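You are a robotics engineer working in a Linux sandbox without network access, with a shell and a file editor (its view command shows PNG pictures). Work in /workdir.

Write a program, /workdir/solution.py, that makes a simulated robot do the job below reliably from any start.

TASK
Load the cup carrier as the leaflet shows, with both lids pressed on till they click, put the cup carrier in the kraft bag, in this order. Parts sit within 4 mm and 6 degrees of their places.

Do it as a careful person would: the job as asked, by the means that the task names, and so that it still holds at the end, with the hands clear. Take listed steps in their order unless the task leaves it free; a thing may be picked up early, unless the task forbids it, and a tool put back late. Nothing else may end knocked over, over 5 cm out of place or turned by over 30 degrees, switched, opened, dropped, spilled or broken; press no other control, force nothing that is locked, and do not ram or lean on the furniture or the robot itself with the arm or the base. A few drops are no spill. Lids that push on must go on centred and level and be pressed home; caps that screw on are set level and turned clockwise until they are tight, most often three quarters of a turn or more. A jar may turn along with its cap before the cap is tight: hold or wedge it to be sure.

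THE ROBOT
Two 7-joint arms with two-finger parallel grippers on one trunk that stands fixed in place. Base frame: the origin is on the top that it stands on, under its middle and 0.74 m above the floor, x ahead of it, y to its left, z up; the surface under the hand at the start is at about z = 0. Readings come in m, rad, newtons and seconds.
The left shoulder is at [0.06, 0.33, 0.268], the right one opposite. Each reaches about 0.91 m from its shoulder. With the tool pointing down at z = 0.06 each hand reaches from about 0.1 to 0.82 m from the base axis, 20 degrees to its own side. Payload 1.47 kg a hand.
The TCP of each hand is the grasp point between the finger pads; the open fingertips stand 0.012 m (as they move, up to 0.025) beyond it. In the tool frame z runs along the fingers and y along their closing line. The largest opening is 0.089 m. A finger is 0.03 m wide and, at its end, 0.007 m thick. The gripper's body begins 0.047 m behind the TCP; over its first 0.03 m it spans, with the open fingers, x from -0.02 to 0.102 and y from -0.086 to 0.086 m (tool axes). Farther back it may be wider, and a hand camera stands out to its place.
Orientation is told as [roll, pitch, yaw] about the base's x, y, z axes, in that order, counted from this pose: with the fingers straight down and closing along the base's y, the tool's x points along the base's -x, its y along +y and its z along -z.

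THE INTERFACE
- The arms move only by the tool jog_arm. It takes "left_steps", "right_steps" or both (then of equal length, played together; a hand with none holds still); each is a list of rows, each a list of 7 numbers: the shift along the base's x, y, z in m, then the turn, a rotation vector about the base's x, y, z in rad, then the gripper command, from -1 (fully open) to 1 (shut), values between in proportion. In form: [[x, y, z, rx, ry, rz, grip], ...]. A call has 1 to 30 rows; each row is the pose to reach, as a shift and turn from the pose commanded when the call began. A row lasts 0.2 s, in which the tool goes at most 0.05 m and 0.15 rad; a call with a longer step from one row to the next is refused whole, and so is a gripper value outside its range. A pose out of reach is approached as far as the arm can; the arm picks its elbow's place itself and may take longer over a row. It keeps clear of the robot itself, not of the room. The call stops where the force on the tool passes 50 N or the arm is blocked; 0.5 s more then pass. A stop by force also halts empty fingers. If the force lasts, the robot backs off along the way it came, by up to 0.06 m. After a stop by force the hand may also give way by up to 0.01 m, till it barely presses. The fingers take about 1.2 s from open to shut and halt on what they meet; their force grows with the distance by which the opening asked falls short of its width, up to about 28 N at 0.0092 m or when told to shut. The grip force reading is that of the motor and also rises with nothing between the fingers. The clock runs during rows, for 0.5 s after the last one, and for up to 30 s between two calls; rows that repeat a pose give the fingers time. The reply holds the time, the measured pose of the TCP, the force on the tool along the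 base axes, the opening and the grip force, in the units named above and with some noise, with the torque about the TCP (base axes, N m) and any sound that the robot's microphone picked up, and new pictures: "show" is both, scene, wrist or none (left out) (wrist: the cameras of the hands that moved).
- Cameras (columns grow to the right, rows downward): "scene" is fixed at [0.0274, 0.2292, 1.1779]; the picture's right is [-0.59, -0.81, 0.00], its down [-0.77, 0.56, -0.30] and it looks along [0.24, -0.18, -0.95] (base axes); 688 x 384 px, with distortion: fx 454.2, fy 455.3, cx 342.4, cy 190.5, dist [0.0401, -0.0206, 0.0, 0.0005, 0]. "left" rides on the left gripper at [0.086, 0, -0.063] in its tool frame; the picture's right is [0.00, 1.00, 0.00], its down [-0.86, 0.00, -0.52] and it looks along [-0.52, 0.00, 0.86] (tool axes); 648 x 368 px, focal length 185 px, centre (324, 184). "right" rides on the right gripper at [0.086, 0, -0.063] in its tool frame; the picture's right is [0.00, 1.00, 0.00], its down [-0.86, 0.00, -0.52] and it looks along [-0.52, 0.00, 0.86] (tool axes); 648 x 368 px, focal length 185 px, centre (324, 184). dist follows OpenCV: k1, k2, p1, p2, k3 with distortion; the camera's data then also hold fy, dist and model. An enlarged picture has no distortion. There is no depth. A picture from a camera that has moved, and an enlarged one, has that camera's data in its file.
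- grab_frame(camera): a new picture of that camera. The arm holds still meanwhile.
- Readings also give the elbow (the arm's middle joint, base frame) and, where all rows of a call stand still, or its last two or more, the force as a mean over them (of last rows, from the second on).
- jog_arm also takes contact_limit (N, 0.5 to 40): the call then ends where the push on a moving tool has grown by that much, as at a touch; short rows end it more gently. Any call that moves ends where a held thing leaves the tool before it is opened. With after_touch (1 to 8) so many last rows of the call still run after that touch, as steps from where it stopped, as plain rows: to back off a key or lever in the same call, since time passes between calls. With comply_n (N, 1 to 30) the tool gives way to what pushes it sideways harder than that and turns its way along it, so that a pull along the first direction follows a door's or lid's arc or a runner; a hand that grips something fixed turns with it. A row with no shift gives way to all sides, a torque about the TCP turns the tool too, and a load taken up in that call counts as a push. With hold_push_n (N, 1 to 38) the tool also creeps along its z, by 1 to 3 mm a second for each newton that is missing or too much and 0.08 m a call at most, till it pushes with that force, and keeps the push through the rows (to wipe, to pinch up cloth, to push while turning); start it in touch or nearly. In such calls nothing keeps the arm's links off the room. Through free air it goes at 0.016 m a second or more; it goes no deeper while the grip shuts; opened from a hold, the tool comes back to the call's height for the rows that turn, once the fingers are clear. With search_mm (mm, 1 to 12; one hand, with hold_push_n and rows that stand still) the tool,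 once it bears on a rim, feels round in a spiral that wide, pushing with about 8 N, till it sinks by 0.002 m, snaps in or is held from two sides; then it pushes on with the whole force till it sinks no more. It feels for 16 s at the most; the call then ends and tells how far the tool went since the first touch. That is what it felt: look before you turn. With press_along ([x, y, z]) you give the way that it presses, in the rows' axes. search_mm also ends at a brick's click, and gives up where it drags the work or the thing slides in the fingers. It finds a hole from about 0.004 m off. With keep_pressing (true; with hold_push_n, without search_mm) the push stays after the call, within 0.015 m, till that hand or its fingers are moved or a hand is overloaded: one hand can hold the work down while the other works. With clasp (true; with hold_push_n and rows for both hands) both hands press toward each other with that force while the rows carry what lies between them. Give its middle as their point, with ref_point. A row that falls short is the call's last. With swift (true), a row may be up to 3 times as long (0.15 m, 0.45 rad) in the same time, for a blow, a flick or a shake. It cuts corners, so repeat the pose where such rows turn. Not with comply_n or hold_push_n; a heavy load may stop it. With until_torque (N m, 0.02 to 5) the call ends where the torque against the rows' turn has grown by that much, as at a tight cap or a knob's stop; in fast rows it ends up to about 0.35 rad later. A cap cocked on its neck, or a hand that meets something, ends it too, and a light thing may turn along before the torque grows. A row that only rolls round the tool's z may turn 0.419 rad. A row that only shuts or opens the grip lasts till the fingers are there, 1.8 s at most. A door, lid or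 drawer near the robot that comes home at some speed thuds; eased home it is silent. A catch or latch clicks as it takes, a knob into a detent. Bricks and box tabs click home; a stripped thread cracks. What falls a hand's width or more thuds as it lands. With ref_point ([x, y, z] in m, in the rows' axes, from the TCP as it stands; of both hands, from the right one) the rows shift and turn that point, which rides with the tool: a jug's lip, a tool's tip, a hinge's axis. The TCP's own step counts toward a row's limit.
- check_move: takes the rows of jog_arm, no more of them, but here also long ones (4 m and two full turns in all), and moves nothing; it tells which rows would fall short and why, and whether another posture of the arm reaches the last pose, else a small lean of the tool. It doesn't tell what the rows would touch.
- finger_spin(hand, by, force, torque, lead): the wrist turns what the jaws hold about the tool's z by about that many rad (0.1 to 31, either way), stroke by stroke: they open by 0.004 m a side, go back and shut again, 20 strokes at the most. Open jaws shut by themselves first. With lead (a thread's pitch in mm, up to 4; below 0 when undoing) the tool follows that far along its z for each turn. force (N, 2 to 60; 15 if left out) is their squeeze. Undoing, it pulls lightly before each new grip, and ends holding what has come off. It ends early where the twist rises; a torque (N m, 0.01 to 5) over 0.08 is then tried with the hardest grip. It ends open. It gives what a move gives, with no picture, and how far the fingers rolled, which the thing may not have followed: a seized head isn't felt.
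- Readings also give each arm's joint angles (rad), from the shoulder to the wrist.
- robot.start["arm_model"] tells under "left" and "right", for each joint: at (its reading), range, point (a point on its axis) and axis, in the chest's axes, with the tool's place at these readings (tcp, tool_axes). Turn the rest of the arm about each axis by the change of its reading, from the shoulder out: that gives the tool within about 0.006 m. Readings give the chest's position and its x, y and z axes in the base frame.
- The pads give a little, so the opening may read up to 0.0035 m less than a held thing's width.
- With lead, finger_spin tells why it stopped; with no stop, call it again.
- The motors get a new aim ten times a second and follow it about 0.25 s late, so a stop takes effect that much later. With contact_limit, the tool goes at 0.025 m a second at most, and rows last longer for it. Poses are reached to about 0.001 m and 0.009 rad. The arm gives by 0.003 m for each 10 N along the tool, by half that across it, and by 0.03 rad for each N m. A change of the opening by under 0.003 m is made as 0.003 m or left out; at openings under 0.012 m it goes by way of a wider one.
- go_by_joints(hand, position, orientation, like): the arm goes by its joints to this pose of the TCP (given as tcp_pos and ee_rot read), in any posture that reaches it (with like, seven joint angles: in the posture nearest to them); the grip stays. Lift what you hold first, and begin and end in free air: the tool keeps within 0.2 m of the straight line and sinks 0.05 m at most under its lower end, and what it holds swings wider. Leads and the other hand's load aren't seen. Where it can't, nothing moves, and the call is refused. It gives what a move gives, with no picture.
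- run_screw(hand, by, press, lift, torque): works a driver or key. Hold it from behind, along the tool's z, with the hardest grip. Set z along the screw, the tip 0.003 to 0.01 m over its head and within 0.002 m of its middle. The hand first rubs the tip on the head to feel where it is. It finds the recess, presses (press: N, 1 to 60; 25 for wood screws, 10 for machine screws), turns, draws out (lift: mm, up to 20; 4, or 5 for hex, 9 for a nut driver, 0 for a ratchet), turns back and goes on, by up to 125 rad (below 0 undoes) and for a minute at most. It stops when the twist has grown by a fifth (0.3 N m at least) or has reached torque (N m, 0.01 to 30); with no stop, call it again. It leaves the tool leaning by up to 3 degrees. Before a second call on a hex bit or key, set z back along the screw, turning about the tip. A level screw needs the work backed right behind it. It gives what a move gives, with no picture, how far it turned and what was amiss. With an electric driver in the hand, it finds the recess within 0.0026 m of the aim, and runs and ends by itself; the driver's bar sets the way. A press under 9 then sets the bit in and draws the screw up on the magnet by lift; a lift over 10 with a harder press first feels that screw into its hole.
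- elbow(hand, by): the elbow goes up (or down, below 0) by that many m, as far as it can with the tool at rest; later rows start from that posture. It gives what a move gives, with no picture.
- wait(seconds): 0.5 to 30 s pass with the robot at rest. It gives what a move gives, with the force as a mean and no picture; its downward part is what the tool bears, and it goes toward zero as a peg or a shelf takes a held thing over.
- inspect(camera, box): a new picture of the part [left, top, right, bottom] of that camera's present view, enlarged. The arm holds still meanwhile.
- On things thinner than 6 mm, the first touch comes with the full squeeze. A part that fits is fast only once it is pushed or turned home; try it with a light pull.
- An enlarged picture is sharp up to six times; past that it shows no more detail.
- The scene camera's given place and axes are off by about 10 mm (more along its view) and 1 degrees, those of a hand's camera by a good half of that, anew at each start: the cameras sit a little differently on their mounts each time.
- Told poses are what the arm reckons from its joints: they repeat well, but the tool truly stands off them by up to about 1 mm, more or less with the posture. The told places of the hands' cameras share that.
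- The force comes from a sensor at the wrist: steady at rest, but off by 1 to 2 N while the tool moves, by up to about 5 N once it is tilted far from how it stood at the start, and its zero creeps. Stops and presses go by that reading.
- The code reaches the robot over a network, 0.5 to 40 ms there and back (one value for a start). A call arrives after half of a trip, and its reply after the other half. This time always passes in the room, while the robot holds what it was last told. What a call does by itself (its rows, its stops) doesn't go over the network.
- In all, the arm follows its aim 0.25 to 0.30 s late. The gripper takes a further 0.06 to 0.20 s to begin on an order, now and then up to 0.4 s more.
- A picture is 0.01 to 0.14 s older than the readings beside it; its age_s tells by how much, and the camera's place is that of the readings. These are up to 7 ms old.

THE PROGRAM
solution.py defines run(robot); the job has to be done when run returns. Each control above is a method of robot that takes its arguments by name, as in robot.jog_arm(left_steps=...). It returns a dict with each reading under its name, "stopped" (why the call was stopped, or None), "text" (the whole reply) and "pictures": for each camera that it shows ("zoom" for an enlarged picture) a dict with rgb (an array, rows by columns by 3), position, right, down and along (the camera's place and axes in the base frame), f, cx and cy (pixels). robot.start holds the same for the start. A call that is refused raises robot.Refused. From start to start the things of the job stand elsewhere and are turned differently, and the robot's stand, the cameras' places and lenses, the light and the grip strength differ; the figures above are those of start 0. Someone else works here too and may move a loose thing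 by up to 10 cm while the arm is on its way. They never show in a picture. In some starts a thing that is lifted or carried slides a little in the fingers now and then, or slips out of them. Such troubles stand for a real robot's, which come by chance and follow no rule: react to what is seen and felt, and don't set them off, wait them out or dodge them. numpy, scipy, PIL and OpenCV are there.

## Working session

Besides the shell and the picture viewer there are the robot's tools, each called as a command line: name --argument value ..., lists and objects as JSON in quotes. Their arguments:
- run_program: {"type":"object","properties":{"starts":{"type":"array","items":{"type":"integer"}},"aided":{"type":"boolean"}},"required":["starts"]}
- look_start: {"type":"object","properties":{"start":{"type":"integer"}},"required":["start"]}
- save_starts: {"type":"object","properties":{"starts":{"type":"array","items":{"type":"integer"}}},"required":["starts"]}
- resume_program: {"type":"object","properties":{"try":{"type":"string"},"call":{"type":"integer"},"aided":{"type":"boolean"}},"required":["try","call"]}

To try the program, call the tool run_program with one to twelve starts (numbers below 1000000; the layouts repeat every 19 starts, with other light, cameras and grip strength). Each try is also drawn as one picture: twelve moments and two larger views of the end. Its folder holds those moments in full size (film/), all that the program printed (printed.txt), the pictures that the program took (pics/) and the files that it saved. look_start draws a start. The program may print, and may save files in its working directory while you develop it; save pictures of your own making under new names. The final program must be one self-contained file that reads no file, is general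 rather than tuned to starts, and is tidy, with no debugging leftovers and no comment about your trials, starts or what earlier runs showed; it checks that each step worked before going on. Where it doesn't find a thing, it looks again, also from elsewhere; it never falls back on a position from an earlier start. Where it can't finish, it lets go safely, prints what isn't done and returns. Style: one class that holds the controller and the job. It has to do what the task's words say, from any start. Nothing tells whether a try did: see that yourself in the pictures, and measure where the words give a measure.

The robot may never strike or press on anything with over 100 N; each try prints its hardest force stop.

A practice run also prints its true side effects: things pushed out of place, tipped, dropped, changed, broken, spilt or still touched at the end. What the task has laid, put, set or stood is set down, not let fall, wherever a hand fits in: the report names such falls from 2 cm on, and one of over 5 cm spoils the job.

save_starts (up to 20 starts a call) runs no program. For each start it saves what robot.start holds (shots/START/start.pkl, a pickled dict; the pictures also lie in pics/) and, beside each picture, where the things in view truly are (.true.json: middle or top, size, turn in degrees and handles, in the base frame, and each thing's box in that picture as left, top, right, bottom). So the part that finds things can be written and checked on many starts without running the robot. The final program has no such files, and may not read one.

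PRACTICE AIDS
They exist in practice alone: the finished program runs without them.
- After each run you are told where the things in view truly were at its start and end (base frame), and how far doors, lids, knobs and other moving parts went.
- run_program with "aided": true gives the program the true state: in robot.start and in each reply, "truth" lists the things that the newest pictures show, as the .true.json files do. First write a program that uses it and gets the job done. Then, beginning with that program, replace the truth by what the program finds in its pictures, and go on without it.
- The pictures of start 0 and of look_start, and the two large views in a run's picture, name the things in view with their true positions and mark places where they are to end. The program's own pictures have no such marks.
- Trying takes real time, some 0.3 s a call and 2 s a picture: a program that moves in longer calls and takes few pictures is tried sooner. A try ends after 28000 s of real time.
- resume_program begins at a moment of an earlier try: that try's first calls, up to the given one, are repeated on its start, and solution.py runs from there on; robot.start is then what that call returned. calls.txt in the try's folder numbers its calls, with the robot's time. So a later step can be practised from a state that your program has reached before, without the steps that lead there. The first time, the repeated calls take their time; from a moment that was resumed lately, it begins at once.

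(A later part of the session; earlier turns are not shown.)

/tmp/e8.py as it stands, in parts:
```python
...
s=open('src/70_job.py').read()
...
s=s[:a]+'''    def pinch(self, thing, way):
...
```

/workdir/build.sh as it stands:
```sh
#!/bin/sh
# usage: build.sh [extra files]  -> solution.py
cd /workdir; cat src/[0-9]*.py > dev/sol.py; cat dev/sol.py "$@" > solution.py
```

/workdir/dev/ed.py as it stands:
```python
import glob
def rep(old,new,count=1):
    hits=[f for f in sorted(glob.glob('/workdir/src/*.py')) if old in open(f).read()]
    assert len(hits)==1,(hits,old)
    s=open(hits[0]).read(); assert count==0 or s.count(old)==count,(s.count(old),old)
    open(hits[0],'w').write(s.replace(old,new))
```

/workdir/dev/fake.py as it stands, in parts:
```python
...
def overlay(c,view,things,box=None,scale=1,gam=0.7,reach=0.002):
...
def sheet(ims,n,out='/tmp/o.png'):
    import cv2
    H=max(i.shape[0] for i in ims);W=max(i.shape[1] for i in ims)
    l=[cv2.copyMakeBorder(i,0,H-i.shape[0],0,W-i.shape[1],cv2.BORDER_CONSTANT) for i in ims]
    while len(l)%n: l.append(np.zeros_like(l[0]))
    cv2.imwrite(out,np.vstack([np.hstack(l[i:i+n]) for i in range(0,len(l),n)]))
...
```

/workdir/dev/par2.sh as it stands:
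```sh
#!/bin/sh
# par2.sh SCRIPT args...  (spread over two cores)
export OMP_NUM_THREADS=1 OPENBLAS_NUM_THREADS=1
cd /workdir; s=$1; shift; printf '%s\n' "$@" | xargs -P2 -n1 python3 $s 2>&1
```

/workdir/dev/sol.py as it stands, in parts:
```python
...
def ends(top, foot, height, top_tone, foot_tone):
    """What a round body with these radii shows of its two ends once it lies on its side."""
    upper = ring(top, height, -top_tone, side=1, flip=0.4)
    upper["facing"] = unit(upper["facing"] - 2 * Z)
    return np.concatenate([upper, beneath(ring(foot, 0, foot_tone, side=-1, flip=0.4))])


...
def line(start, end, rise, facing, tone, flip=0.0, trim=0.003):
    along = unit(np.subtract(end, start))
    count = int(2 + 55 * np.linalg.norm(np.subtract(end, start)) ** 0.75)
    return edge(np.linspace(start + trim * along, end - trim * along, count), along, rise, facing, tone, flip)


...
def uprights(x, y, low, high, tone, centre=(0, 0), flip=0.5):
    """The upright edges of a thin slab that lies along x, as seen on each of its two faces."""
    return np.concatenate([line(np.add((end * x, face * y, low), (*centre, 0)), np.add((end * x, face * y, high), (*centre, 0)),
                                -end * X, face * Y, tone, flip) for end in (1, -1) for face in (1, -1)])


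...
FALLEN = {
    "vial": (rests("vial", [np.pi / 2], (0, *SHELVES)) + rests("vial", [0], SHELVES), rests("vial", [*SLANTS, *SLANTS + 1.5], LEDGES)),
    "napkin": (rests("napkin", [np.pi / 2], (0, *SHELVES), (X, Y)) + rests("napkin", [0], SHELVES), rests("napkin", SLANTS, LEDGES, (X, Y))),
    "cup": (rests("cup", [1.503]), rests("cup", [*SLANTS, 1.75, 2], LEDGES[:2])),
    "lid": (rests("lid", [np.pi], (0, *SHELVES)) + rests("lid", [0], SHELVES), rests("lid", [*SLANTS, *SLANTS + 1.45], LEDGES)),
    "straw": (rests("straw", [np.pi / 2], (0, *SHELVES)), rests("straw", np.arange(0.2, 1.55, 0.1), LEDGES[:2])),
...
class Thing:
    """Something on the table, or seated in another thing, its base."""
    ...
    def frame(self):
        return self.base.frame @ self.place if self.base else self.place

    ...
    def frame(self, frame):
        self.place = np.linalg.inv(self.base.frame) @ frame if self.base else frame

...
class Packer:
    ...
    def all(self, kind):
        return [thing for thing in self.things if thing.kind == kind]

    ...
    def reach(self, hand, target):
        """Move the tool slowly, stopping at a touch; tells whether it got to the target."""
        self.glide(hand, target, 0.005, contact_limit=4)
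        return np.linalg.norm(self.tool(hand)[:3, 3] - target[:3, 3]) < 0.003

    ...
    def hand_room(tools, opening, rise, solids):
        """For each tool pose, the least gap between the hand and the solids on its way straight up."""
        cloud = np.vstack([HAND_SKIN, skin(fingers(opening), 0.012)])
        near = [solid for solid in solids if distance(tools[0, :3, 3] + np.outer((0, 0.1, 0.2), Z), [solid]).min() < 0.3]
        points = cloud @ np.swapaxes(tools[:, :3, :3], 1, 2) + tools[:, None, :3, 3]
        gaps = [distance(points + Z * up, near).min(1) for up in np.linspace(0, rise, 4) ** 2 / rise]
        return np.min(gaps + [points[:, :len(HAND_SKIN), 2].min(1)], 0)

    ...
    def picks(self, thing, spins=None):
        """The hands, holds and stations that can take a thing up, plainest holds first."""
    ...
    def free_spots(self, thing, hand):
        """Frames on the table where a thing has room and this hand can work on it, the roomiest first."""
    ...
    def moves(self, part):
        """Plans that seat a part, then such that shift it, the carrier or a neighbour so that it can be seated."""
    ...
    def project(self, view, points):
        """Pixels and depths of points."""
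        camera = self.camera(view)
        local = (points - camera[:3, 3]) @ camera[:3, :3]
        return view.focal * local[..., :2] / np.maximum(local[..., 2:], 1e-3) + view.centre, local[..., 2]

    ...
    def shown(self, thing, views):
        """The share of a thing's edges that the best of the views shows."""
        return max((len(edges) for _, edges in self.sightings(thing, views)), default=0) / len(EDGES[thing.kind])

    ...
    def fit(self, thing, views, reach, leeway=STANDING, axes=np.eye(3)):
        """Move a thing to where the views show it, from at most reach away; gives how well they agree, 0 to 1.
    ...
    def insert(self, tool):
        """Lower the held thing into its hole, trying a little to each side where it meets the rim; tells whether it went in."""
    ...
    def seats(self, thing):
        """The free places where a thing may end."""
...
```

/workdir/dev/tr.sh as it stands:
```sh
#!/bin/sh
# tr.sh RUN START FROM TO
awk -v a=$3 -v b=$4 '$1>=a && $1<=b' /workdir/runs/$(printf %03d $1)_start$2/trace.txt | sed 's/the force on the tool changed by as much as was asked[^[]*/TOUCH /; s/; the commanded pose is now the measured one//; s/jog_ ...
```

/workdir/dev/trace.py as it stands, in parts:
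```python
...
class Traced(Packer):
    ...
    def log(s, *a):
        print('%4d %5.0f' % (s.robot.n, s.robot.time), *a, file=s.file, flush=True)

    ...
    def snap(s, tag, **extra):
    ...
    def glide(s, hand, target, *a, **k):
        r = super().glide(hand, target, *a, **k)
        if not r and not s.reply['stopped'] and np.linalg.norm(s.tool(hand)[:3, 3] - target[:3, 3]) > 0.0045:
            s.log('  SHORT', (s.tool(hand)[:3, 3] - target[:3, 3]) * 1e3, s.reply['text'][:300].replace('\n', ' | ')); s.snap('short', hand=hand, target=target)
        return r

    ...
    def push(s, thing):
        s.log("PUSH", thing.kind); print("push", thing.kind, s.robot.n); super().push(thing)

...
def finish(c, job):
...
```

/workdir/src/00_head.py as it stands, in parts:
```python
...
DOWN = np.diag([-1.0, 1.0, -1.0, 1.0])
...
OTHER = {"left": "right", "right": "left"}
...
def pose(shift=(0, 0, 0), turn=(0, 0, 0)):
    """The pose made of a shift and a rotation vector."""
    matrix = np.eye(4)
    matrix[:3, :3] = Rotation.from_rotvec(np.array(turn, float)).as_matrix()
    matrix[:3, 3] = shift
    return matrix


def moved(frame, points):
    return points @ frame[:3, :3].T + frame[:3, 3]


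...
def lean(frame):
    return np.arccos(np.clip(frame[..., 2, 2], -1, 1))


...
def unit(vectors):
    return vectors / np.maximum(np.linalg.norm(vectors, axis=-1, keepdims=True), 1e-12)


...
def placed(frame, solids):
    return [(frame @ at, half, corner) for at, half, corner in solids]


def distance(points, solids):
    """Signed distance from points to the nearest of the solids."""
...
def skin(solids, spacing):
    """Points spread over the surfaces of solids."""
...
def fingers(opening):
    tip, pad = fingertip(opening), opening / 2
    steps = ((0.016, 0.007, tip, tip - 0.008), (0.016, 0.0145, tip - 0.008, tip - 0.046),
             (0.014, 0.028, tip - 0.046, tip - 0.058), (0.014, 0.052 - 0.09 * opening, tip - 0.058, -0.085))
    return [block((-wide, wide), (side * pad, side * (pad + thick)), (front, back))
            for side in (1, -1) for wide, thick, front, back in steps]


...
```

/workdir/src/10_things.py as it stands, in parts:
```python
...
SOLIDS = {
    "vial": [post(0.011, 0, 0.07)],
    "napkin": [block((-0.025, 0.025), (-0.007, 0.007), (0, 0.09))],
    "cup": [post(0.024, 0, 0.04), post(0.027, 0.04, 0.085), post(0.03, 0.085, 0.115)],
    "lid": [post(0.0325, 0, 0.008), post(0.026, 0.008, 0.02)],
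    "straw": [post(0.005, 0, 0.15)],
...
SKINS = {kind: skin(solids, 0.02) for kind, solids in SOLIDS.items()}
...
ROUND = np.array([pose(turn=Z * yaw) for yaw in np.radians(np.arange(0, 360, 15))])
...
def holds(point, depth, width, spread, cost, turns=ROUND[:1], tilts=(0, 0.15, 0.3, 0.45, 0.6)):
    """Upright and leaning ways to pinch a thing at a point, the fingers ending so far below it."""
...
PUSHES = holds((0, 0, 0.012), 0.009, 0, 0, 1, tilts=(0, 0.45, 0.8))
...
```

```bash
cd /workdir && python3 - <<'EOF'
import sys; sys.path.insert(0,'dev')
from ed import rep
rep('''        The tool comes straight down, unless a path of shifts from that pose is given. The margin runs
        from 0, where something only just clears, to 1, where all has ample room.
''','''        The tool comes straight down, unless a path of shifts from that pose is given. The margin runs
        from 0, where something may be grazed, by TIGHT, where it only just clears, to 1 for ample room.
''')
rep('''        margin = np.minimum((self.hand_room(pose(Z * 0.004 * (lean(frames[0]) > 1)) @ tools, opening, rise, solids) - 0.003) / 0.012, 1)
''','''        room = self.hand_room(pose(Z * 0.004 * (lean(frames[0]) > 1)) @ tools, opening, rise, solids)
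        margin = np.interp(room, (-0.002, 0.003, 0.015), (0, TIGHT, 1))
''')
rep('''            margin = np.min([margin, np.where(good, (slack - 0.05) / 0.15, -1), (gaps - 0.017) / 0.025], 0)
''','''            margin = np.min([margin, good * np.interp(slack, (0.05, 0.2), (0, 1)), np.interp(gaps, (0.01, 0.017, 0.042), (0, TIGHT, 1))], 0)
''')
rep('''        merit = np.sqrt(np.maximum(margin, 0)) - 0.1''','''        merit = np.sqrt(margin) - 0.3 * (margin < TIGHT) - 0.1''')
rep('''GIVE = 0.0006
''','''GIVE = 0.0006
TIGHT = 0.1
''')
rep('''                    then = self.plan(part, self.seats(part) + [Thing(part.kind, spot)] * (lying and part.kind != "straw"), self.picks(part))
            if shift and (not part or then and then.margin > 0.1):
''','''                    stands = islice(self.free_spots(part, shift.hand), 2 * (lean(part.frame) > 0.15 and part.kind != "straw"))
                    then = self.plan(part, self.seats(part) + [Thing(part.kind, stand) for stand in stands], self.picks(part))
            if shift and (not part or then and then.margin > 1.9 * TIGHT):
''')
rep('''        If a part is given, it has to be one after which that part can be loaded, or stood up if it is laid down.
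''','''        If a part is given, it has to be one after which that part can be loaded, or stood up if it lies.
''')
rep('''        """The first move toward seating a part that has some room to spare, else the first of all, else None."""
        first = None
        for plan in filter(None, self.moves(part)):
            if self.held or plan.margin > 0.08:
                return plan
            first = first or plan
        return first
''','''        """The first move toward seating a part that has some room to spare, else the roomiest, else None."""
        tight = []
        for plan in filter(None, self.moves(part)):
            if plan.margin > (1 if self.held else 1.7) * TIGHT:
                return plan
            tight.append(plan)
        return max(tight, key=lambda plan: min(plan.margin, TIGHT), default=None)
''')
rep('''            ray = middle + Z * 0.005 - np.outer(np.arange(0, 0.15, 0.003), unit(shift))
            start = ray[np.argmax(distance(ray, placed(thing.frame, SOLIDS[thing.kind])) > 0.022)] * [1, 1, 0]
            stroke = shift + 0.015 * unit(shift)
            swept = [solid for share in (0, 0.5, 1) for solid in placed(pose(-share * stroke), solids)] + placed(thing.frame, SOLIDS[thing.kind])
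            for way, hand in product(PUSHES, (self.working, OTHER[self.working])):
                station = self.station(hand, thing, pose(start) @ ROUND, way, 0, swept, [Z * 0.27, Z * 0.14, Z * 0, stroke / 2, stroke])
                if station:
                    return SimpleNamespace(hand=hand, way=way, station=station, stroke=stroke, shift=shift)
        return None
''','''            ahead, stroke = unit(shift), shift + 0.015 * unit(shift)
            rays = middle + Z * 0.005 + np.outer((0, 0.012, -0.012, 0.022, -0.022), np.cross(Z, ahead)) - np.arange(0, 0.15, 0.003)[:, None, None] * ahead
            starts = rays[len(rays) - np.argmax(distance(rays, own)[::-1] < 0.022, 0) - 1, range(5)] * [1, 1, 0]
            frames = np.concatenate([pose(start, Z * np.arctan2(*ahead[1::-1])) @ ROUND[::2] for start in starts])
            swept = [solid for share in (0, 0.5, 1) for solid in placed(pose(-share * stroke), solids)] + own
            for way, hand in product(PUSHES, (self.working, OTHER[self.working])):
                tips = np.array([moved(frame @ way.tool, skin(fingers(0)[::4], 0.004)) + 0.025 * ahead for frame in frames])
                meeting = distance(tips, own).min(1) < -0.003
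                station = meeting.any() and self.station(hand, thing, frames[meeting], way, 0, swept, [Z * 0.27, Z * 0.14, Z * 0, stroke / 2, stroke])
                if station:
                    return SimpleNamespace(hand=hand, way=way, station=station, stroke=stroke, shift=shift)
        return None
''')
rep('''        middle, centre = points.mean(0) * [1, 1, 0], self.ground.points.mean(0)
''','''        middle, centre, own = points.mean(0) * [1, 1, 0], self.ground.points.mean(0), placed(thing.frame, SOLIDS[thing.kind])
''')
rep('''PUSHES = holds((0, 0, 0.012), 0.009, 0, 0, 1, tilts=(0, 0.45, 0.8))''','''PUSHES = holds((0, 0, 0.012), 0.009, 0, 0, 1, tilts=(0, 0.25, 0.55, 0.85))''')
rep('''                    self.reach(hand, pose(plan.stroke) @ tool)
''','''                    self.glide(hand, pose(plan.stroke) @ tool, 0.005, contact_limit=12)
''')
EOF
./build.sh dev/trace.py; time N=6 dev/par2.sh dev/mc.py $(cat /tmp/hard.txt) | sort -t: -k2,2 -s > /tmp/q.txt; grep -c NOPICK /tmp/q.txt;  cut -d' ' -f1-3 /tmp/q.txt | tr '\n' ';'; (FULL=1 dev/par2.sh dev/mc.py $(cat /tmp/hard.txt) > /tmp/full1.txt &)
```

```text
17
4:cup:2 pick 0.31;4:cup:4 pick 0.01;5:cup:3 NOPICK (0.17;15:cup:2 NOPICK (0.12;0:lid:5 pick 0.03;3:lid:2 NOPICK (0.16;6:lid:2 pick 0.22;12:lid:3 pick 0.14;17:lid:2 pick 0.24;1:napkin:0 pick 0.01;2:napkin:0 pick 0.05;2:napkin:1 pick 0.06;2:napkin:3 NOPICK (0.14;3:napkin:2 NOPICK (0.18;4:napkin:4 pick 0.06;4:napkin:2 NOPICK (-0.09;5:napkin:4 pick 0.04;5:napkin:5 NOPICK (0.22;6:napkin:0 pick 0.06;6:napkin:3 pick 0.07;8:napkin:1 NOPICK (0.11;9:napkin:4 NOPICK (0.14;14:napkin:5 pick 0.24;15:napkin:5 pick 0.04;16:napkin:1 pick 0.01;16:napkin:2 pick 0.05;18:napkin:1 pick 0.20;18:napkin:3 pick 0.01;18:napkin:5 pick 0.54;2:straw:0 pick 0.01;3:straw:3 NOPICK (0.38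;4:straw:1 NOPICK (-0.02;4:straw:2 pick 0.06;9:straw:5 pick 0.15;12:straw:5 pick 0.05;13:straw:1 NOPICK (0.13;15:straw:5 pick 0.06;0:vial:1 NOPICK (0.11;1:vial:3 NOPICK (0.36;6:vial:2 pick 0.03;6:vial:4 NOPICK (0.23;7:vial:0 pick 0.06;7:vial:3 NOPICK (0.29;10:vial:5 pick 0.02;10:vial:4 NOPICK (0.14;18:vial:5 pick 0.05;
real	0m51.982s
user	1m39.633s
sys	0m2.475s
```

```bash
sleep 570; sort -t: -k2,2 -s /tmp/full1.txt | cut -c1-230
```

```text
4:cup:2 SHIFT cup l24/18 0.3/1.0 | SHIFT cup r29/61 0.9/0.4 | SHIFT car r0/0 1.0/1.0 | cup r0/0 1.0/0.5 (0.18 -0.08 up1) cup:13 MAST:45 lid:85 121s
4:cup:4 cup l29/61 0.0/0.1 (0.04 -0.09 up1) MAST:30 cup:89 120s
0:lid:5 FLIP (0.01 0.07 up2) MAST:0 3s
3:lid:2 SHIFT car l0/0 1.0/1.0 | lid l34/34 0.7/0.8 (0.16 0.28 up2) carrier:1 vial:13 LEFT:13 13s
1:napkin:0 SHIFT nap l52/38 0.2/1.0 | nap r17/17 1.0/0.2 (0.30 0.18 up1) stand:9 cup:71 straw:76 12s
2:napkin:1 nap l52/38 0.1/0.2 (0.07 0.59 up1) stand:8 straw:45 straw:86 44s
2:napkin:0 SHIFT nap l26/26 0.1/1.0 | nap l17/17 1.0/0.2 (0.17 0.41 up2) stand:1 straw:27 straw:33 111s
3:napkin:2 SHIFT car l0/0 1.0/1.0 | nap l29/61 0.8/0.2 (0.18 0.30 up1) lid:2 carrier:7 vial:17 13s
2:napkin:3 NONE (0.14 0.39 up1) LEFT:1 stand:19 straw:42 60s
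4:napkin:2 PUSH l32 0.0 [0.043 0.025] | NONE (-0.09 0.05 up0) stand:12 MAST:48 61s
4:napkin:4 SHIFT nap l14/76 0.1/0.4 | nap l17/17 1.0/0.2 (-0.13 0.11 up0) stand:1 straw:55 61s
2:straw:0 str l40/50 0.3/1.0 (0.18 0.30 up1) LEFT:14 stand:32 straw:57 4s
3:straw:3 PUSH l0 0.1 [0.043 0.025] | str l0/90 0.2/0.4 (0.38 0.50 up1) stand:6 131s
0:vial:1 PUSH l32 0.0 [-0.013 -0.048] | SHIFT via r15/15 0.3/1.0 | SHIFT via r21/76 0.6/0.4 | via r17/17 1.0/1.0 (0.11 0.24 up1) LEFT:1 161s
1:vial:3 PUSH l0 0.2 [0.048 0.013] | PUSH l0 0.0 [-0.048  0.013] | via r53/38 0.4/0.8 (0.36 0.15 up1) stand:0 napkin:24 straw:24 224s
```

```bash
cd /workdir && cat > /tmp/x5.py <<'EOF'


class PushTest(Dropper):
    def advance(s, part):
        s.pushed = getattr(s, 'pushed', set())
        if part in s.dropped and part not in s.pushed and not s.held and not part.base:
            s.pushed.add(part); s.snap('push'); s.push(part)
        super().advance(part)

    def plan_push(s, thing):
        p = super().plan_push(thing)
        s.log('  push plan', p and (p.hand, p.shift * 1e3, '%.0f' % np.degrees(lean(p.station.tool @ DOWN)), p.station.margin, thing.frame[:3, 3] * 1e3)); return p

    def undone(s):
        return [t for t in super().undone() if t.kind in ('vial', 'napkin', 'straw')]
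    
    def straighten(s, straw): return True


def run(robot):
    c = PushTest(robot); finish(c, c.work)
EOF
./build.sh dev/trace.py dev/drop.py /tmp/x5.py
```

```text
(no output)
```

run_program --starts '[47,49]' --aided true

```text
start 47: the program ran to its end; ended at 956 s after 727 calls; force stops 0; side effects: none; picture: runs/043_start47/film.png
truly, at the start (base frame, m): cup carrier middle [0.32, -0.163, 0.089], turned -18.0 degrees; black tea cup middle [0.13, 0.096, 0.058], turned 106.0 degrees; syrup vial middle [0.466, 0.288, 0.035], turned -145.0 degrees; green tea cup middle [0.272, 0.108, 0.058], turned 107.0 degrees; syrup vial middle [0.485, 0.233, 0.035], turned -135.0 degrees; paper-wrapped straw middle [0.317, 0.228, 0.08], turned -90.0 degrees; paper-wrapped straw middle [0.267, 0.228, 0.08], turned -90.0 degrees; napkin bundle middle [0.192, 0.228, 0.05], turned -180.0 degrees; sip lid middle [0.352, 0.336, 0.01], turned -130.0 degrees; sip lid middle [0.027, 0.226, 0.01], turned 107.0 degrees; kraft bag middle [0.259, -0.41, 0.075]
truly, at the end (base frame, m): cup carrier middle [0.317, -0.178, 0.089], turned -16.0 degrees; black tea cup middle [0.13, 0.096, 0.058], turned 106.0 degrees; syrup vial middle [0.374, -0.155, 0.047], turned -101.0 degrees; green tea cup middle [0.279, -0.079, 0.026], turned 76.0 degrees; syrup vial middle [0.28, -0.128, 0.047], turned -72.0 degrees; paper-wrapped straw middle [0.317, 0.228, 0.08], turned -90.0 degrees; paper-wrapped straw middle [0.267, 0.228, 0.08], turned -90.0 degrees; napkin bundle middle [0.447, -0.081, 0.025], turned -160.0 degrees; sip lid middle [0.352, 0.336, 0.01], turned -130.0 degrees; sip lid middle [0.027, 0.226, 0.01], turned 107.0 degrees; kraft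 bag middle [0.259, -0.41, 0.075]
drop vial 0.2 109
find again vial 112
push vial 132
find again vial 142
drop vial 0.12 211
find again vial 215
push vial 239
find again vial 249
shifted vial 297
drop napkin 0.15 339
find again napkin 343
push napkin 363
drop cup 0.14 375
find again cup 379
find again carrier 435
find again napkin 464
Stopped, since a napkin is nowhere to be seen. Not in place: napkin, straw, straw.

start 49: the program ran to its end; ended at 835 s after 589 calls; force stops 0; side effects: none; picture: runs/043_start49/film.png
truly, at the start (base frame, m): cup carrier middle [0.228, 0.077, 0.089], turned -47.0 degrees; black tea cup middle [0.245, 0.263, 0.058], turned 172.0 degrees; syrup vial middle [0.437, 0.378, 0.035], turned -9.0 degrees; green tea cup middle [0.373, 0.624, 0.058], turned -21.0 degrees; syrup vial middle [0.018, 0.601, 0.035], turned -83.0 degrees; paper-wrapped straw middle [0.35, 0.42, 0.08], turned -108.0 degrees; paper-wrapped straw middle [0.302, 0.435, 0.08], turned -108.0 degrees; napkin bundle middle [0.231, 0.458, 0.05], turned 162.0 degrees; sip lid middle [0.347, 0.337, 0.01], turned -175.0 degrees; sip lid middle [0.352, 0.246, 0.01], turned 175.0 degrees; kraft bag middle [0.259, -0.21, 0.075]
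truly, at the end (base frame, m): cup carrier middle [0.3, 0.039, 0.089], turned 0.0 degrees; black tea cup middle [0.245, 0.263, 0.058], turned 172.0 degrees; syrup vial middle [0.252, 0.076, 0.047], turned -28.0 degrees; green tea cup middle [0.373, 0.624, 0.058], turned -21.0 degrees; syrup vial middle [0.35, 0.076, 0.047], turned 86.0 degrees; paper-wrapped straw middle [0.22, 0.075, 0.087], turned 172.0 degrees; paper-wrapped straw middle [0.38, 0.076, 0.087], turned -147.0 degrees; napkin bundle middle [0.299, 0.077, 0.057], turned 0.0 degrees; sip lid middle [0.317, 0.33, 0.01], turned 178.0 degrees; sip lid middle [0.352, 0.246, 0.01], turned 175.0 degrees; kraft bag middle [0.259, -0.21, 0.075]
find again vial 109
push vial 129
find again vial 139
drop vial 0.16 202
find again vial 206
push vial 226
find again lid 232
shifted vial 279
drop napkin 0.2 322
find again napkin 325
push napkin 365
shifted napkin 392
drop straw 0.19 435
find again straw 438
push straw 459
shifted carrier 486
drop straw 0.19 531
find again straw 534
push straw 555
```

```bash
cd /workdir && dev/tr.sh 43 47 100 727 | grep -v "zoom\|snap#\|HELD" | cut -c1-175 | head -90; echo; dev/tr.sh 43 49 100 727 | grep -E "push|PUSH|TOUCH|found|search " | grep -v snap | cut -c1-175
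```

```text
 109   162 FORCED DROP vial [521.2  82.6 204.2]
 110   163    jog_arm None ['heard: thud'] [486.1  99.5 285.2] [0.0, 0.3, 0.8] 0.0367
 112   166   MISSING ['vial']
 112   166 FIND AGAIN vial
 132   182   search 0.70 (array([324.8,  31. ,  11.3]), '90') 7s
 132   182   found True [-155.7  -69.2   11.3] err [-0.6  0.2  0.3] tilt 90.0/90 [([0.348, 0.004, 0.011], 90), ([0.485, 0.233, 0.035], 0)]
 132   182 PUSH vial
 132   182   push plan ('left', array([25. , 43.3,  0. ]), '0', np.float64(0.29575134337307785), array([324.8,  31. ,  11.3]))
 142   209 FIND AGAIN vial
 162   226   search 0.69 (array([326.1,  39.4,  11.3]), '90') 7s
 162   226   found True [-24.9 -34.5  -0. ] err [0.1 0.5 0.3] tilt 90.0/90 [([0.361, 0.039, 0.011], 90), ([0.485, 0.233, 0.035], 0)]
 162   226 TAKE vial right lean 0 margins 0.54 0.47 [326.1  39.4  11.3] -> carrier
 179   272 PUT vial carrier width 0.0215
 193   286    stop row 10 (right hand): TOUCH [] [ 378.1 -124.4   75.5] [-0.3, 0.8, 0.0] 0.0215
 198   290   done [49.5 35.3 12.5] lean 0.6
 198   290 TAKE vial right lean 17 margins 1.00 0.96 [485.1 233.1   0. ] -> carrier
 211   307 FORCED DROP vial [486.4 231.1 122.6]
 212   308    jog_arm None ['heard: thud'] [477.  200.5 202.2] [0.0, -0.2, 0.4] 0.0365
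 214   310   MISSING ['vial']
 215   312 FIND AGAIN vial
 239   340   search 0.69 (array([476.6, 221.7,  10.3]), '86') 7s
 239   340   found True [-10.   -9.6  10.3] err [ 0.6 -0.   1.7] tilt 86.0/90 [([0.377, -0.145, 0.047], 0), ([0.442, 0.214, 0.011], 90)]
 239   340 PUSH vial
 239   340   push plan ('left', array([35.4, 35.4,  0. ]), '0', np.float64(0.2780379732538586), array([476.6, 221.7,  10.3]))
 249   368 FIND AGAIN vial
 269   383   search 0.72 (array([522.3, 240. ,  11.3]), '90') 7s
 269   383   found True [ 11.7 -17.1   1. ] err [0.5 0.4 0.3] tilt 90.0/90 [([0.377, -0.145, 0.047], 0), ([0.487, 0.236, 0.011], 90)]
 269   383 TAKE vial left lean 29 margins 1.00 0.93 [522.3 240.   11.3] -> None
 281   425 PUT vial None width 0.0215
 292   440    stop row 7 (left hand): TOUCH [] [185.5 -13.6  38. ] [-0.1, 0.1, 1.1] 0.0215
 297   444   done [200.    1.4   0. ] lean 0.0
 297   444 TAKE vial left lean 17 margins 1.00 0.96 [200.    1.4   0. ] -> carrier
 309   463 PUT vial carrier width 0.0220
 322   475    stop row 10 (left hand): TOUCH [] [ 283.6 -114.9   91.7] [-0.2, 0.1, 1.2] 0.022
 327   479   done [-49.5  36.5  12.4] lean 1.0
 327   479 TAKE napkin left lean 34 margins 0.57 0.44 [191.3 228.6   4.8] -> carrier
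 339   497 FORCED DROP napkin [191.9 229.5 146.8]
 340   498    jog_arm None ['heard: thud'] [171.  248.3 249.9] [0.3, 0.2, 0.3] 0.0645
 342   500   MISSING ['napkin']
 343   501 FIND AGAIN napkin
 363   518   search 0.69 (array([254.3, 144.8,   7. ]), '90') 5s
 363   518   found True [ 62.7 -84.2   2.7] err [ 0.5 -0.4 -0. ] tilt 90.0/90 [([0.209, 0.15, 0.007], 90)]
 363   518 PUSH napkin
 363   518   push plan None
 363   518 TAKE cup left lean 0 margins 1.00 1.00 [272.2 108.    0. ] -> None
 375   562 FORCED DROP cup [271.4 107.1 141.4]
 376   563    jog_arm None ['heard: thud'] [290.4  81.1 257.6] [-0.5, 0.2, 0.2] 0.0745
 378   566   MISSING ['cup']
 379   566 FIND AGAIN cup
 399   583   search 0.00 False 6s
 419   604   search 0.61 (array([223.5, -64.9,  21.6]), '86') 9s
 419   604   found True [ -49.  -172.    21.6] err [ 0.3  0.7 -0.4] tilt 86.1/86 [([0.13, 0.096, 0.058], 0), ([0.279, -0.079, 0.026], 86)]
 419   604 TAKE napkin left lean 40 margins 0.44 0.53 [254.3 144.8   7. ] -> carrier
 427   626    fit#104 wide lid q 0.34 n 79 d [-3.  -3.8  0. ] [0.  0.  0.2] err [-3.9 -3.   0. ] tilt 0.0/0
 431   632 PUT napkin carrier width 0.0465
 435   637    fit#108 wide carrier q 0.20 n 135 d [ 2.1 -1.4  0. ] [-0.  -0.   0.5] err [ 4.3 13.3 -0.5] tilt 0.0/0
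 435   637   MISSING ['carrier']
 435   637 FIND AGAIN carrier
 450   654   REFUSED go_by_joints it found no way there; nothing moved
 463   665   found True [ -1.6 -12.8  -0. ] err [ 0.6  1.9 -0.5] tilt 0.0/0 [([0.317, -0.178, 0.089], 0)]
 463   665 PUT napkin carrier width 0.0465
 464   668    go_by_joints stopped (left hand): the held thing left the tool ['heard: thud'] [428.4 -22.5 310.9] [-0.2, -0.5, 1.3] 0.0387
 464   668   MISSING ['napkin']
 464   668 FIND AGAIN napkin
 489   697   search 0.29 (array([416.2, -45. ,  37.9]), '90') 5s
 509   718   search 0.00 False 7s
 529   741   search 0.00 False 2s
 549   759   search 0.00 False 2s
 572   787   search 0.00 False 2s
 592   806   search 0.00 False 2s
 615   832   search 0.00 False 2s
 638   858   search 0.00 False 2s
 661   883   search 0.00 False 2s
 684   908   search 0.00 False 2s
 705   930   search 0.00 False 2s
 726   951   search 0.00 False 2s
 726   951   found False [0. 0. 0.] err [-28.7  32.6  20. ] tilt 0.0/90 [([0.447, -0.081, 0.025], 90)]

 129   179   search 0.74 (array([211.4, 581.2,  11.3]), '90') 7s
 129   179   found True [-10.6   6.6  11.3] err [-0.7 -0.1  0.3] tilt 90.0/90 [([0.437, 0.378, 0.035], 0), ([0.247, 0.579, 0.011], 90)]
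 129   179 PUSH vial
 129   179   push plan ('left', array([ 0., 50.,  0.]), '0', np.float64(0.2974343743298139), array([211.4, 581.2,  11.3]))
 159   220   search 0.80 (array([211.8, 592.4,  11.3]), '90') 7s
 159   220   found True [  1.3 -38.9  -0. ] err [-1.1 -0.3  0.3] tilt 90.0/90 [([0.437, 0.378, 0.035], 0), ([0.238, 0.617, 0.011], 90)]
 185   266    stop row 10 (left hand): TOUCH [] [315.   52.2  84.8] [0.4, 1.0, 0.6] 0.0221
 226   311   search 0.79 (array([445.7, 351. ,  11.3]), '90') 7s
 226   311   found True [  9.3 -28.4  11.3] err [0.2 0.8 0.3] tilt 90.0/90 [([0.415, 0.333, 0.011], 90), ([0.293, 0.066, 0.047], 0)]
 226   311 PUSH vial
 226   311   push plan ('left', array([12.9, 48.3,  0. ]), '0', np.float64(0.3045042977802157), array([445.7, 351. ,  11.3]))
 252   343   search 0.67 (array([316.6, 330.8,  -0. ]), '0') 7s
 252   343   found True [-29.9  -7.3  -0. ] err [-0.4  0.8 -0. ] tilt 0.0/0 [([0.317, 0.33, 0.01], 0), ([0.352, 0.246, 0.01], 0)]
 274   394    stop row 7 (left hand): TOUCH [] [398.5 101.1  71.2] [0.5, 1.3, 1.1] 0.0221
 304   429    stop row 10 (left hand): TOUCH [] [224.9 137.5  91.9] [0.3, 0.6, 1.1] 0.0216
 345   501   search 0.38 (array([279. , 477.9,  30.4]), '106') 5s
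 365   521   search 0.66 (array([275.4, 513.3,  28.6]), '66') 8s
 365   521   found True [-38.8  77.4  28.6] err [  3.9 -48.5  21.1] tilt 65.7/117 [([0.275, 0.521, 0.026], 117)]
 365   521 PUSH napkin
 365   521   push plan None
 387   573    stop row 7 (left hand): TOUCH [] [380.5 117.5  26.6] [0.8, 0.6, 1.1] 0.0465
 458   656   search 0.70 (array([268.9, 141.8,   4.7]), '91') 7s
 458   656   found True [   9.7 -156.4    4.7] err [ 1.2  1.2 -2. ] tilt 91.3/90 [([0.35, 0.42, 0.08], 0), ([0.287, 0.213, 0.005], 90)]
 459   664 PUSH straw
 459   664   push plan None
 481   700    stop row 7 (left hand): TOUCH [] [299.9  27.7 178.2] [0.0, -0.2, 0.7] 0.0059
 554   779   search 0.80 (array([352. , 282.2,   1.1]), '71') 8s
 554   779   found True [45.6 28.1  1.1] err [ 0.4  2.7 -3. ] tilt 70.6/70 [([0.347, 0.35, 0.029], 70), ([0.38, 0.076, 0.087], 0)]
 555   788 PUSH straw
 555   788   push plan None
```

View /workdir/runs/043_start47/film.png

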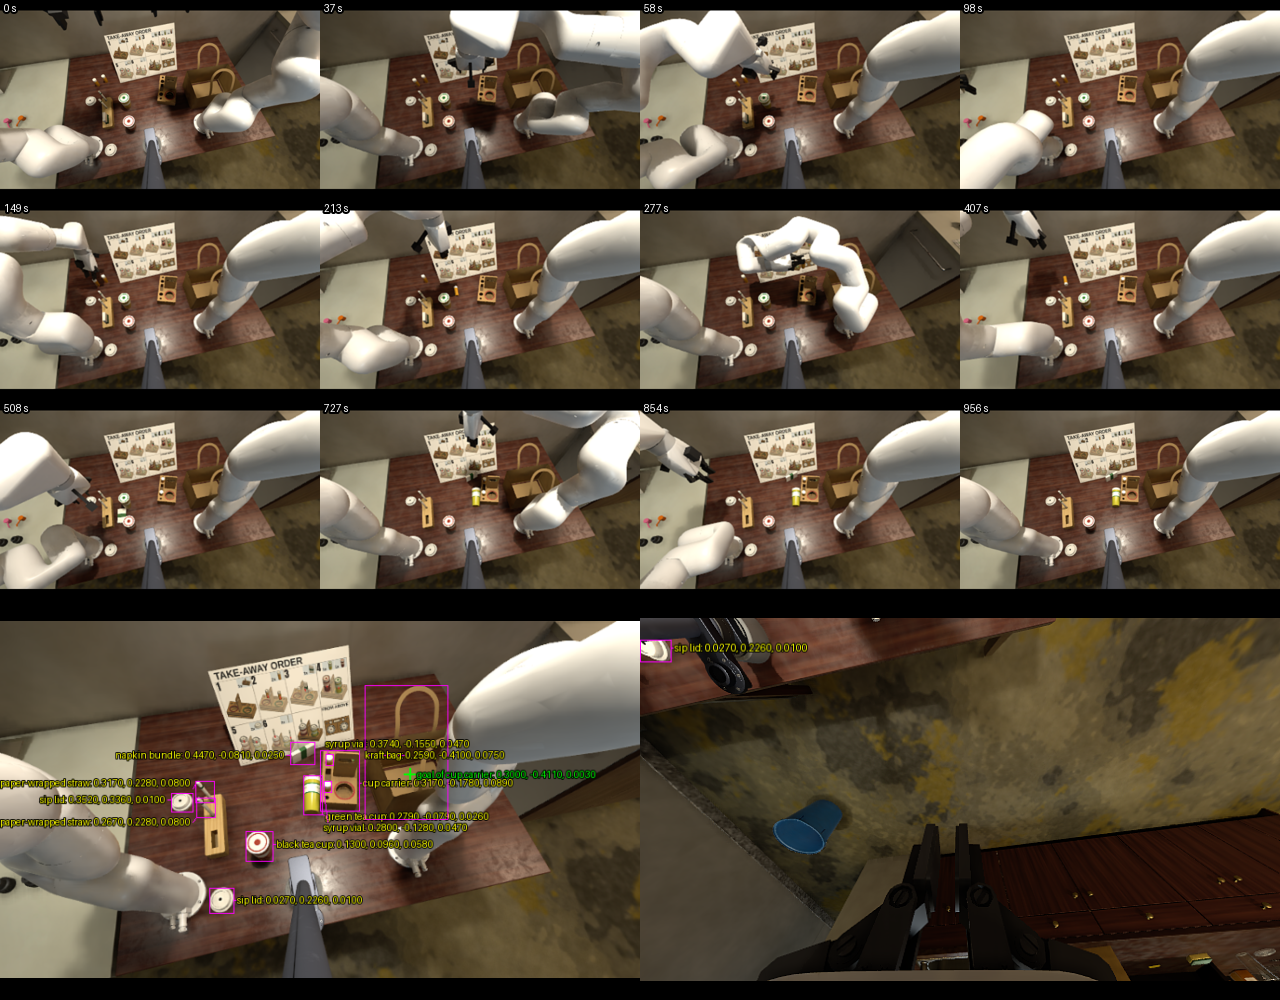

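```bash
cd /workdir && sort -t: -k2,2 -s /tmp/full1.txt | grep -E "NONE|LOOP" | cut -c1-200; wc -l /tmp/full1.txt; grep "snap#" runs/043_start47/trace.txt | tr '\n' ';' | tr -s ' '; cat > /tmp/t10.py <<'EOF'
import sys,time; sys.path.insert(0,'dev')
from fake import *; from sol import *
c,S=snap(43,47,int(sys.argv[1])); t=c.things[S['thing']]; V=S['views']
T=[x for x in S['truth'] if x['name']=='napkin bundle']; print(T, len(V), S['spot'])
best=None
for yaw in np.radians([20,200,110,290]):
    f=pose((0.447,-0.081,0),Z*yaw)@FALLEN['napkin'][0][1]
    t.frame=f; q=c.fit(t,V,0.006); print(np.degrees(yaw),q,c.shown(t,V),distance(moved(t.frame,SKINS['napkin']),placed(c.all('leaflet')[0].frame,SOLIDS['leaflet'])).min())
    if not best or q>best[0]: best=q,t.frame
t.frame=best[1]
sheet([overlay(c,v,[t],scale=0.7) for v in V if v.focal>190][:6],3)
EOF
python3 /tmp/t10.py $(grep "snap#.*search napkin" runs/043_start47/trace.txt | sed -n 2p | sed 's/.*snap#\([0-9]*\).*/\1/')
```

```text
2:napkin:3 NONE (0.14 0.39 up1) LEFT:1 stand:19 straw:42 60s
4:napkin:2 PUSH l32 0.0 [0.043 0.025] | NONE (-0.09 0.05 up0) stand:12 MAST:48 61s
9:napkin:4 NONE (0.14 0.27 up1) LEFT:1 stand:10 lid:70 76s
4:straw:1 NONE (-0.02 0.07 up1) stand:20 MAST:26 21s
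13:straw:1 NONE (0.13 0.34 up1) LEFT:1 stand:11 86s
6:vial:4 NONE (0.23 0.28 up1) stand:5 napkin:29 cup:42 315s
46 /tmp/full1.txt
 96 114 snap#0 advance vial; 132 182 snap#1 search vial; 132 182 snap#2 push; 162 226 snap#3 search vial; 162 226 snap#4 advance vial; 198 290 snap#5 advance vial; 239 340 snap#6 search vial; 239 340 snap#7 push; 269 383 snap#8 search vial; 269 383 snap#9 advance vial; 297 444 snap#10 advance vial; 327 479 snap#11 advance napkin; 363 518 snap#12 search napkin; 363 518 snap#13 push; 363 518 snap#14 advance napkin; 399 583 snap#15 search cup; 419 604 snap#16 search cup; 419 604 snap#17 advance napkin; 463 665 snap#18 advance napkin; 489 697 snap#19 search napkin; 509 718 snap#20 search napkin; 529 741 snap#21 search napkin; 549 759 snap#22 search napkin; 572 787 snap#23 search napkin; 592 806 snap#24 search napkin; 615 832 snap#25 search napkin; 638 858 snap#26 search napkin; 661 883 snap#27 search napkin; 684 908 snap#28 search napkin; 705 930 snap#29 search napkin; 726 951 snap#30 search napkin;[{'name': 'napkin bundle', 'centre': [0.447, -0.081, 0.025], 'size': [0.05, 0.014, 0.09], 'yaw': -160.0, 'tilt': 90, 'foot_top_z': [0.0, 0.05]}] 10 [ 0.418 -0.048]
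20.0 0.17163686100207226 0.39705882352941174 -0.015670548240937263
200.0 0.17214728456118625 0.5147058823529411 -0.016209217259245567
110.0 0.5922950086072114 0.5808823529411765 0.003986007672551001
290.0 0.45755338252638245 0.41911764705882354 0.0036845666330721505
```

View /tmp/o.png

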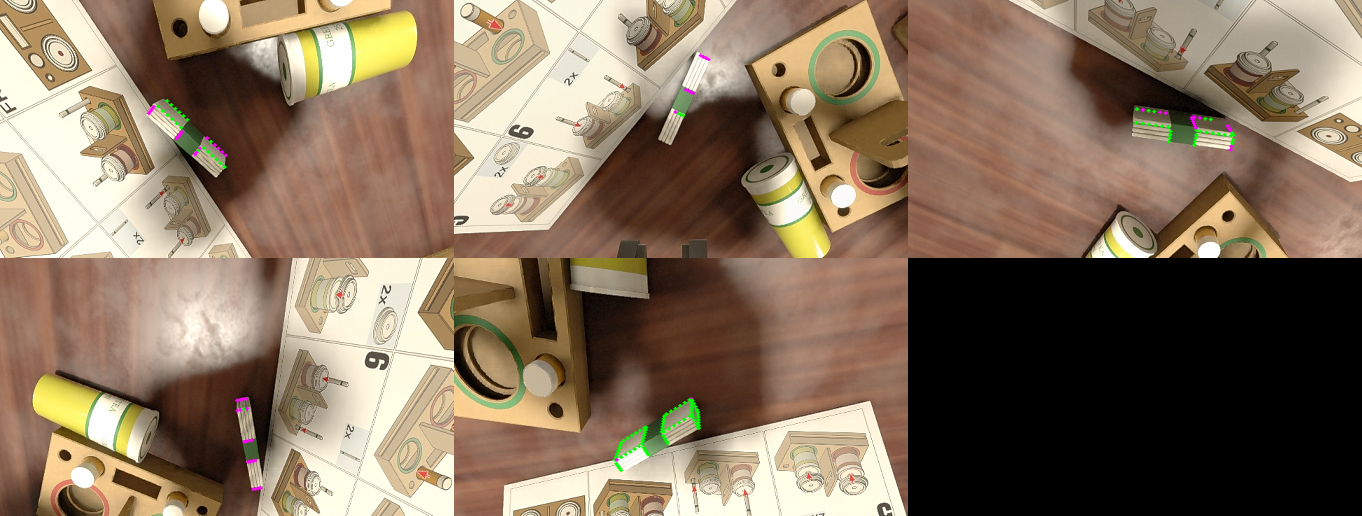

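```bash
cd /workdir && python3 - <<'EOF'
import sys; sys.path.insert(0,'dev')
from ed import rep
rep('''def uprights(x, y, low, high, tone, centre=(0, 0), flip=0.5):
    """The upright edges of a thin slab that lies along x, as seen on each of its two faces."""
    return np.concatenate([line(np.add((end * x, face * y, low), (*centre, 0)), np.add((end * x, face * y, high), (*centre, 0)),
                                -end * X, face * Y, tone, flip) for end in (1, -1) for face in (1, -1)])
''','''def uprights(x, y, low, high, tone):
    """The upright edges of a thin slab that lies along x, as seen on its faces and, from nearly straight on, on its ends."""
    return np.concatenate([line((end * x, face * y, low), (end * x, face * y, high), rise, facing, tone, 0.5)
                           for end, face in product((1, -1), repeat=2) for rise, facing in ((-end * X, face * Y), (-face * Y, end * X / 8))])
''')
EOF
./build.sh dev/trace.py; cat /tmp/t6.py; cat > /tmp/t11.py <<'EOF'
import sys,time; sys.path.insert(0,'dev')
from fake import *; from sol import *
c,S=snap(43,47,13); t=[t for t in c.all('napkin')][0]
print([(x.kind,x.frame[:2,3]) for x in c.things])
st=c.station
def spy(hand,thing,frames,way,op,sol,path):
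    r=st(hand,thing,frames,way,op,sol,path); print(hand,len(frames),'%.2f'%way.cost,path[-1],'%.4f'%c.hand_room(frames@way.tool,0,0.19,sol).max(),r and r.margin); return r
c.station=spy
t0=time.time(); print(c.plan_push(t)); print(time.time()-t0)
EOF
python3 /tmp/t11.py | head -40
```

```text
import sys,time,glob; sys.path.insert(0,'dev')
from fake import *; from sol import *
NAMES = {'cup carrier': 'carrier', 'black tea cup': 'cup', 'green tea cup': 'cup', 'syrup vial': 'vial', 'paper-wrapped straw': 'straw','napkin bundle': 'napkin', 'sip lid': 'lid'}
MID = dict(carrier=0.0885, cup=0.0575, vial=0.035, straw=0.075, napkin=0.045, lid=0.01)
for arg in sys.argv[1:]:
    r,s,*I=map(int,arg.split(':'))
    A=pickle.load(open(f'runs/{r:03d}_start{s}/snaps.pkl','rb'))
    I=I or [i for i,x in enumerate(A) if x['tag'].startswith('search')]; del A
    for i in I:
        c,S=snap(r,s,i); t=c.things[S['thing']]; t0=time.time()
        c.things=[o for o in c.things if not o.rests_on(t)]
        flat,prop=FALLEN.get(t.kind,([],[])); lo,hi=S['spot']-S['radius'],S['spot']+S['radius']
        T=[x for x in S['truth'] if NAMES.get(x['name'])==t.kind]
        def d(f):
            m=moved(f,Z*MID[t.kind]); x=min(T,key=lambda x:np.linalg.norm(m-x['centre'])) if T else None
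            return '%.0fmm %.0f/%s'%(1e3*np.linalg.norm(m-x['centre']),np.degrees(lean(f)),x.get('tilt')) if x else '?'
        o=[]
        for R,lw in (([np.eye(4)]+flat,STANDING),(prop if S['radius']<0.2 else [],PROPPED)):
            F=c.find(t.kind,S['views'],lo,hi,R,lw) if R else []
            G=[]
            for q,f in F:
                if all(np.linalg.norm(moved(f,Z*MID[t.kind])-moved(g,Z*MID[t.kind]))>0.005 for _,g in G): G.append((q,f))
            o.append(', '.join('%.2f sh%.2f %s'%(q,c.shown(Thing(t.kind,f),S['views']),d(f)) for q,f in G[:2])+' %.0fs'%(time.time()-t0))
        print(s,i,t.kind,' || '.join(o),flush=True)
[('leaflet', array([ 0.562, -0.062])), ('bag', array([ 0.257, -0.409])), ('carrier', array([ 0.319, -0.163])), ('stand', array([0.242, 0.227])), ('cup', array([0.13 , 0.096])), ('cup', array([0.272, 0.108])), ('lid', array([0.353, 0.336])), ('lid', array([0.026, 0.227])), ('vial', array([ 0.377, -0.145])), ('vial', array([ 0.283, -0.113])), ('napkin', array([0.254, 0.145])), ('straw', array([0.267, 0.226])), ('straw', array([0.317, 0.226]))]
left 60 0.00 [-0.065  0.     0.   ] -0.0081 None
right 60 0.00 [-0.065  0.     0.   ] -0.0081 None
left 60 0.25 [-0.065  0.     0.   ] -0.0032 None
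right 60 0.25 [-0.065  0.     0.   ] -0.0032 None
left 60 0.25 [-0.065  0.     0.   ] -0.0090 None
right 60 0.25 [-0.065  0.     0.   ] -0.0090 None
left 60 0.55 [-0.065  0.     0.   ] -0.0034 None
right 60 0.55 [-0.065  0.     0.   ] -0.0034 None
left 60 0.55 [-0.065  0.     0.   ] -0.0037 None
right 60 0.55 [-0.065  0.     0.   ] -0.0037 None
left 57 0.85 [-0.065  0.     0.   ] -0.0138 None
right 57 0.85 [-0.065  0.     0.   ] -0.0138 None
left 57 0.85 [-0.065  0.     0.   ] -0.0038 None
right 57 0.85 [-0.065  0.     0.   ] -0.0038 None
left 60 0.00 [-0.063  0.017  0.   ] -0.0100 None
right 60 0.00 [-0.063  0.017  0.   ] -0.0100 None
left 60 0.25 [-0.063  0.017  0.   ] -0.0060 None
right 60 0.25 [-0.063  0.017  0.   ] -0.0060 None
left 60 0.25 [-0.063  0.017  0.   ] -0.0090 None
right 60 0.25 [-0.063  0.017  0.   ] -0.0090 None
left 60 0.55 [-0.063  0.017  0.   ] -0.0074 None
right 60 0.55 [-0.063  0.017  0.   ] -0.0074 None
left 60 0.55 [-0.063  0.017  0.   ] -0.0040 None
right 60 0.55 [-0.063  0.017  0.   ] -0.0040 None
left 57 0.85 [-0.063  0.017  0.   ] -0.0138 None
right 57 0.85 [-0.063  0.017  0.   ] -0.0138 None
left 57 0.85 [-0.063  0.017  0.   ] -0.0051 None
right 57 0.85 [-0.063  0.017  0.   ] -0.0051 None
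left 60 0.00 [-0.115  0.     0.   ] -0.0081 None
right 60 0.00 [-0.115  0.     0.   ] -0.0081 None
left 60 0.25 [-0.115  0.     0.   ] -0.0009 None
right 60 0.25 [-0.115  0.     0.   ] -0.0009 None
left 60 0.25 [-0.115  0.     0.   ] -0.0090 None
right 60 0.25 [-0.115  0.     0.   ] -0.0090 None
left 60 0.55 [-0.115  0.     0.   ] -0.0022 None
right 60 0.55 [-0.115  0.     0.   ] -0.0022 None
left 60 0.55 [-0.115  0.     0.   ] -0.0007 None
right 60 0.55 [-0.115  0.     0.   ] -0.0007 None
left 57 0.85 [-0.115  0.     0.   ] -0.0138 None
```

```bash
cd /workdir && grep "snap#.*push" runs/043_start49/trace.txt | tr '\n' ';'; n=$(grep "snap#.*push" runs/043_start49/trace.txt | sed -n 4p | sed 's/.*snap#\([0-9]*\).*/\1/'); sed -i "s/snap(43,47,13); t=.*/snap(43,49,$n); t=[t for t in c.all('straw') if not t.base][0]; print(t.frame)/" /tmp/t11.py; python3 /tmp/t11.py | head -20; python3 /tmp/t6.py 43:47:19 41:49 43:49:$(grep "snap#.*search napkin" runs/043_start49/trace.txt | sed -n 1p | sed 's/.*snap#\([0-9]*\).*/\1/') 38:43:9 41:47:3 41:48 41:43:3
```

```text
 129   179   snap#2 push; 226   311   snap#7 push; 365   521   snap#14 push; 459   664   snap#19 push; 555   788   snap#24 push;[[-0.937  0.238  0.257  0.269]
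 [ 0.255 -0.04   0.966  0.142]
 [ 0.24   0.97  -0.023  0.005]
 [ 0.     0.     0.     1.   ]]
[('leaflet', array([0.566, 0.288])), ('bag', array([ 0.256, -0.21 ])), ('carrier', array([0.234, 0.08 ])), ('stand', array([0.279, 0.443])), ('cup', array([0.372, 0.625])), ('cup', array([0.245, 0.263])), ('lid', array([0.353, 0.247])), ('lid', array([0.317, 0.331])), ('vial', array([0.293, 0.071])), ('vial', array([0.228, 0.14 ])), ('napkin', array([0.259, 0.106])), ('straw', array([0.269, 0.142])), ('straw', array([0.35 , 0.421]))]
None
0.0744481086730957
47 19 napkin 0.48 sh0.44 1mm 90/90 2s || 0.34 sh0.29 21mm 90/90, 0.35 sh0.47 65mm 67/90 6s
49 3 napkin 0.67 sh0.44 0mm 90/90, 0.39 sh0.52 55mm 90/90 2s || 0.71 sh0.44 1mm 90/90, 0.44 sh0.39 57mm 88/90 6s
49 12 napkin 0.32 sh0.29 20mm 90/117 2s || 0.43 sh0.29 8mm 106/117, 0.42 sh0.40 53mm 66/117 6s
43 9 napkin 0.39 sh0.44 18mm 90/59, 0.33 sh0.38 15mm 90/59 2s || 0.78 sh0.49 2mm 58/59, 0.43 sh0.47 10mm 73/59 6s
47 3 napkin 0.64 sh0.43 1mm 90/90, 0.36 sh0.41 57mm 90/90 1s || 0.33 sh0.41 21mm 57/90 6s
48 3 napkin 0.77 sh0.42 1mm 0/180, 0.40 sh0.53 33mm 90/180 2s || 0.70 sh0.43 2mm 0/180, 0.46 sh0.43 29mm 62/180 6s
43 3 napkin  2s || 0.81 sh0.43 3mm 56/123, 0.54 sh0.38 51mm 76/123 6s
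```

```bash
cd /workdir && cat > /tmp/t10.py <<'EOF'
import sys,time; sys.path.insert(0,'dev')
from fake import *; from sol import *
c,S=snap(43,47,19); t=c.things[S['thing']]; V=S['views']; print(c.mounts, snap(43,47,0)[0].mounts)
t.frame=pose((0.447,-0.081,0),Z*np.radians(110))@FALLEN['napkin'][0][1]
for k in range(3): print(c.fit(t,V,0.006),t.frame[:3,3])
print([round(c.fit(Thing('napkin',t.frame),[v],0.004),2) for v in V])
ims=[]
for v in V:
    if v.focal>190:
        p=c.project(v,moved(t.frame,Z*0.045))[0].astype(int); x=int(np.clip(p[0]-70,0,508)); y=int(np.clip(p[1]-70,0,228))
        ims.append(overlay(c,v,[t],box=(x,y,x+140,y+140),scale=2.6))
sheet(ims,3)
EOF
python3 /tmp/t10.py
```

```text
{'left': array([ 0.   , -0.003,  0.002,  0.007, -0.002,  0.009]), 'right': array([0.007, 0.001, 0.   , 0.005, 0.007, 0.002])} {'left': array([-0.   , -0.002,  0.001,  0.007, -0.002,  0.009]), 'right': array([0.007, 0.002, 0.001, 0.005, 0.007, 0.002])}
0.5523987895105547 [ 0.463 -0.122  0.025]
0.5525929832057866 [ 0.463 -0.122  0.025]
0.5525819871962776 [ 0.463 -0.122  0.025]
[0.0, 0.0, 0.0, 0.0, 0.0, 0.0, 0.0, 0.0, 0.0, 0.0]
```

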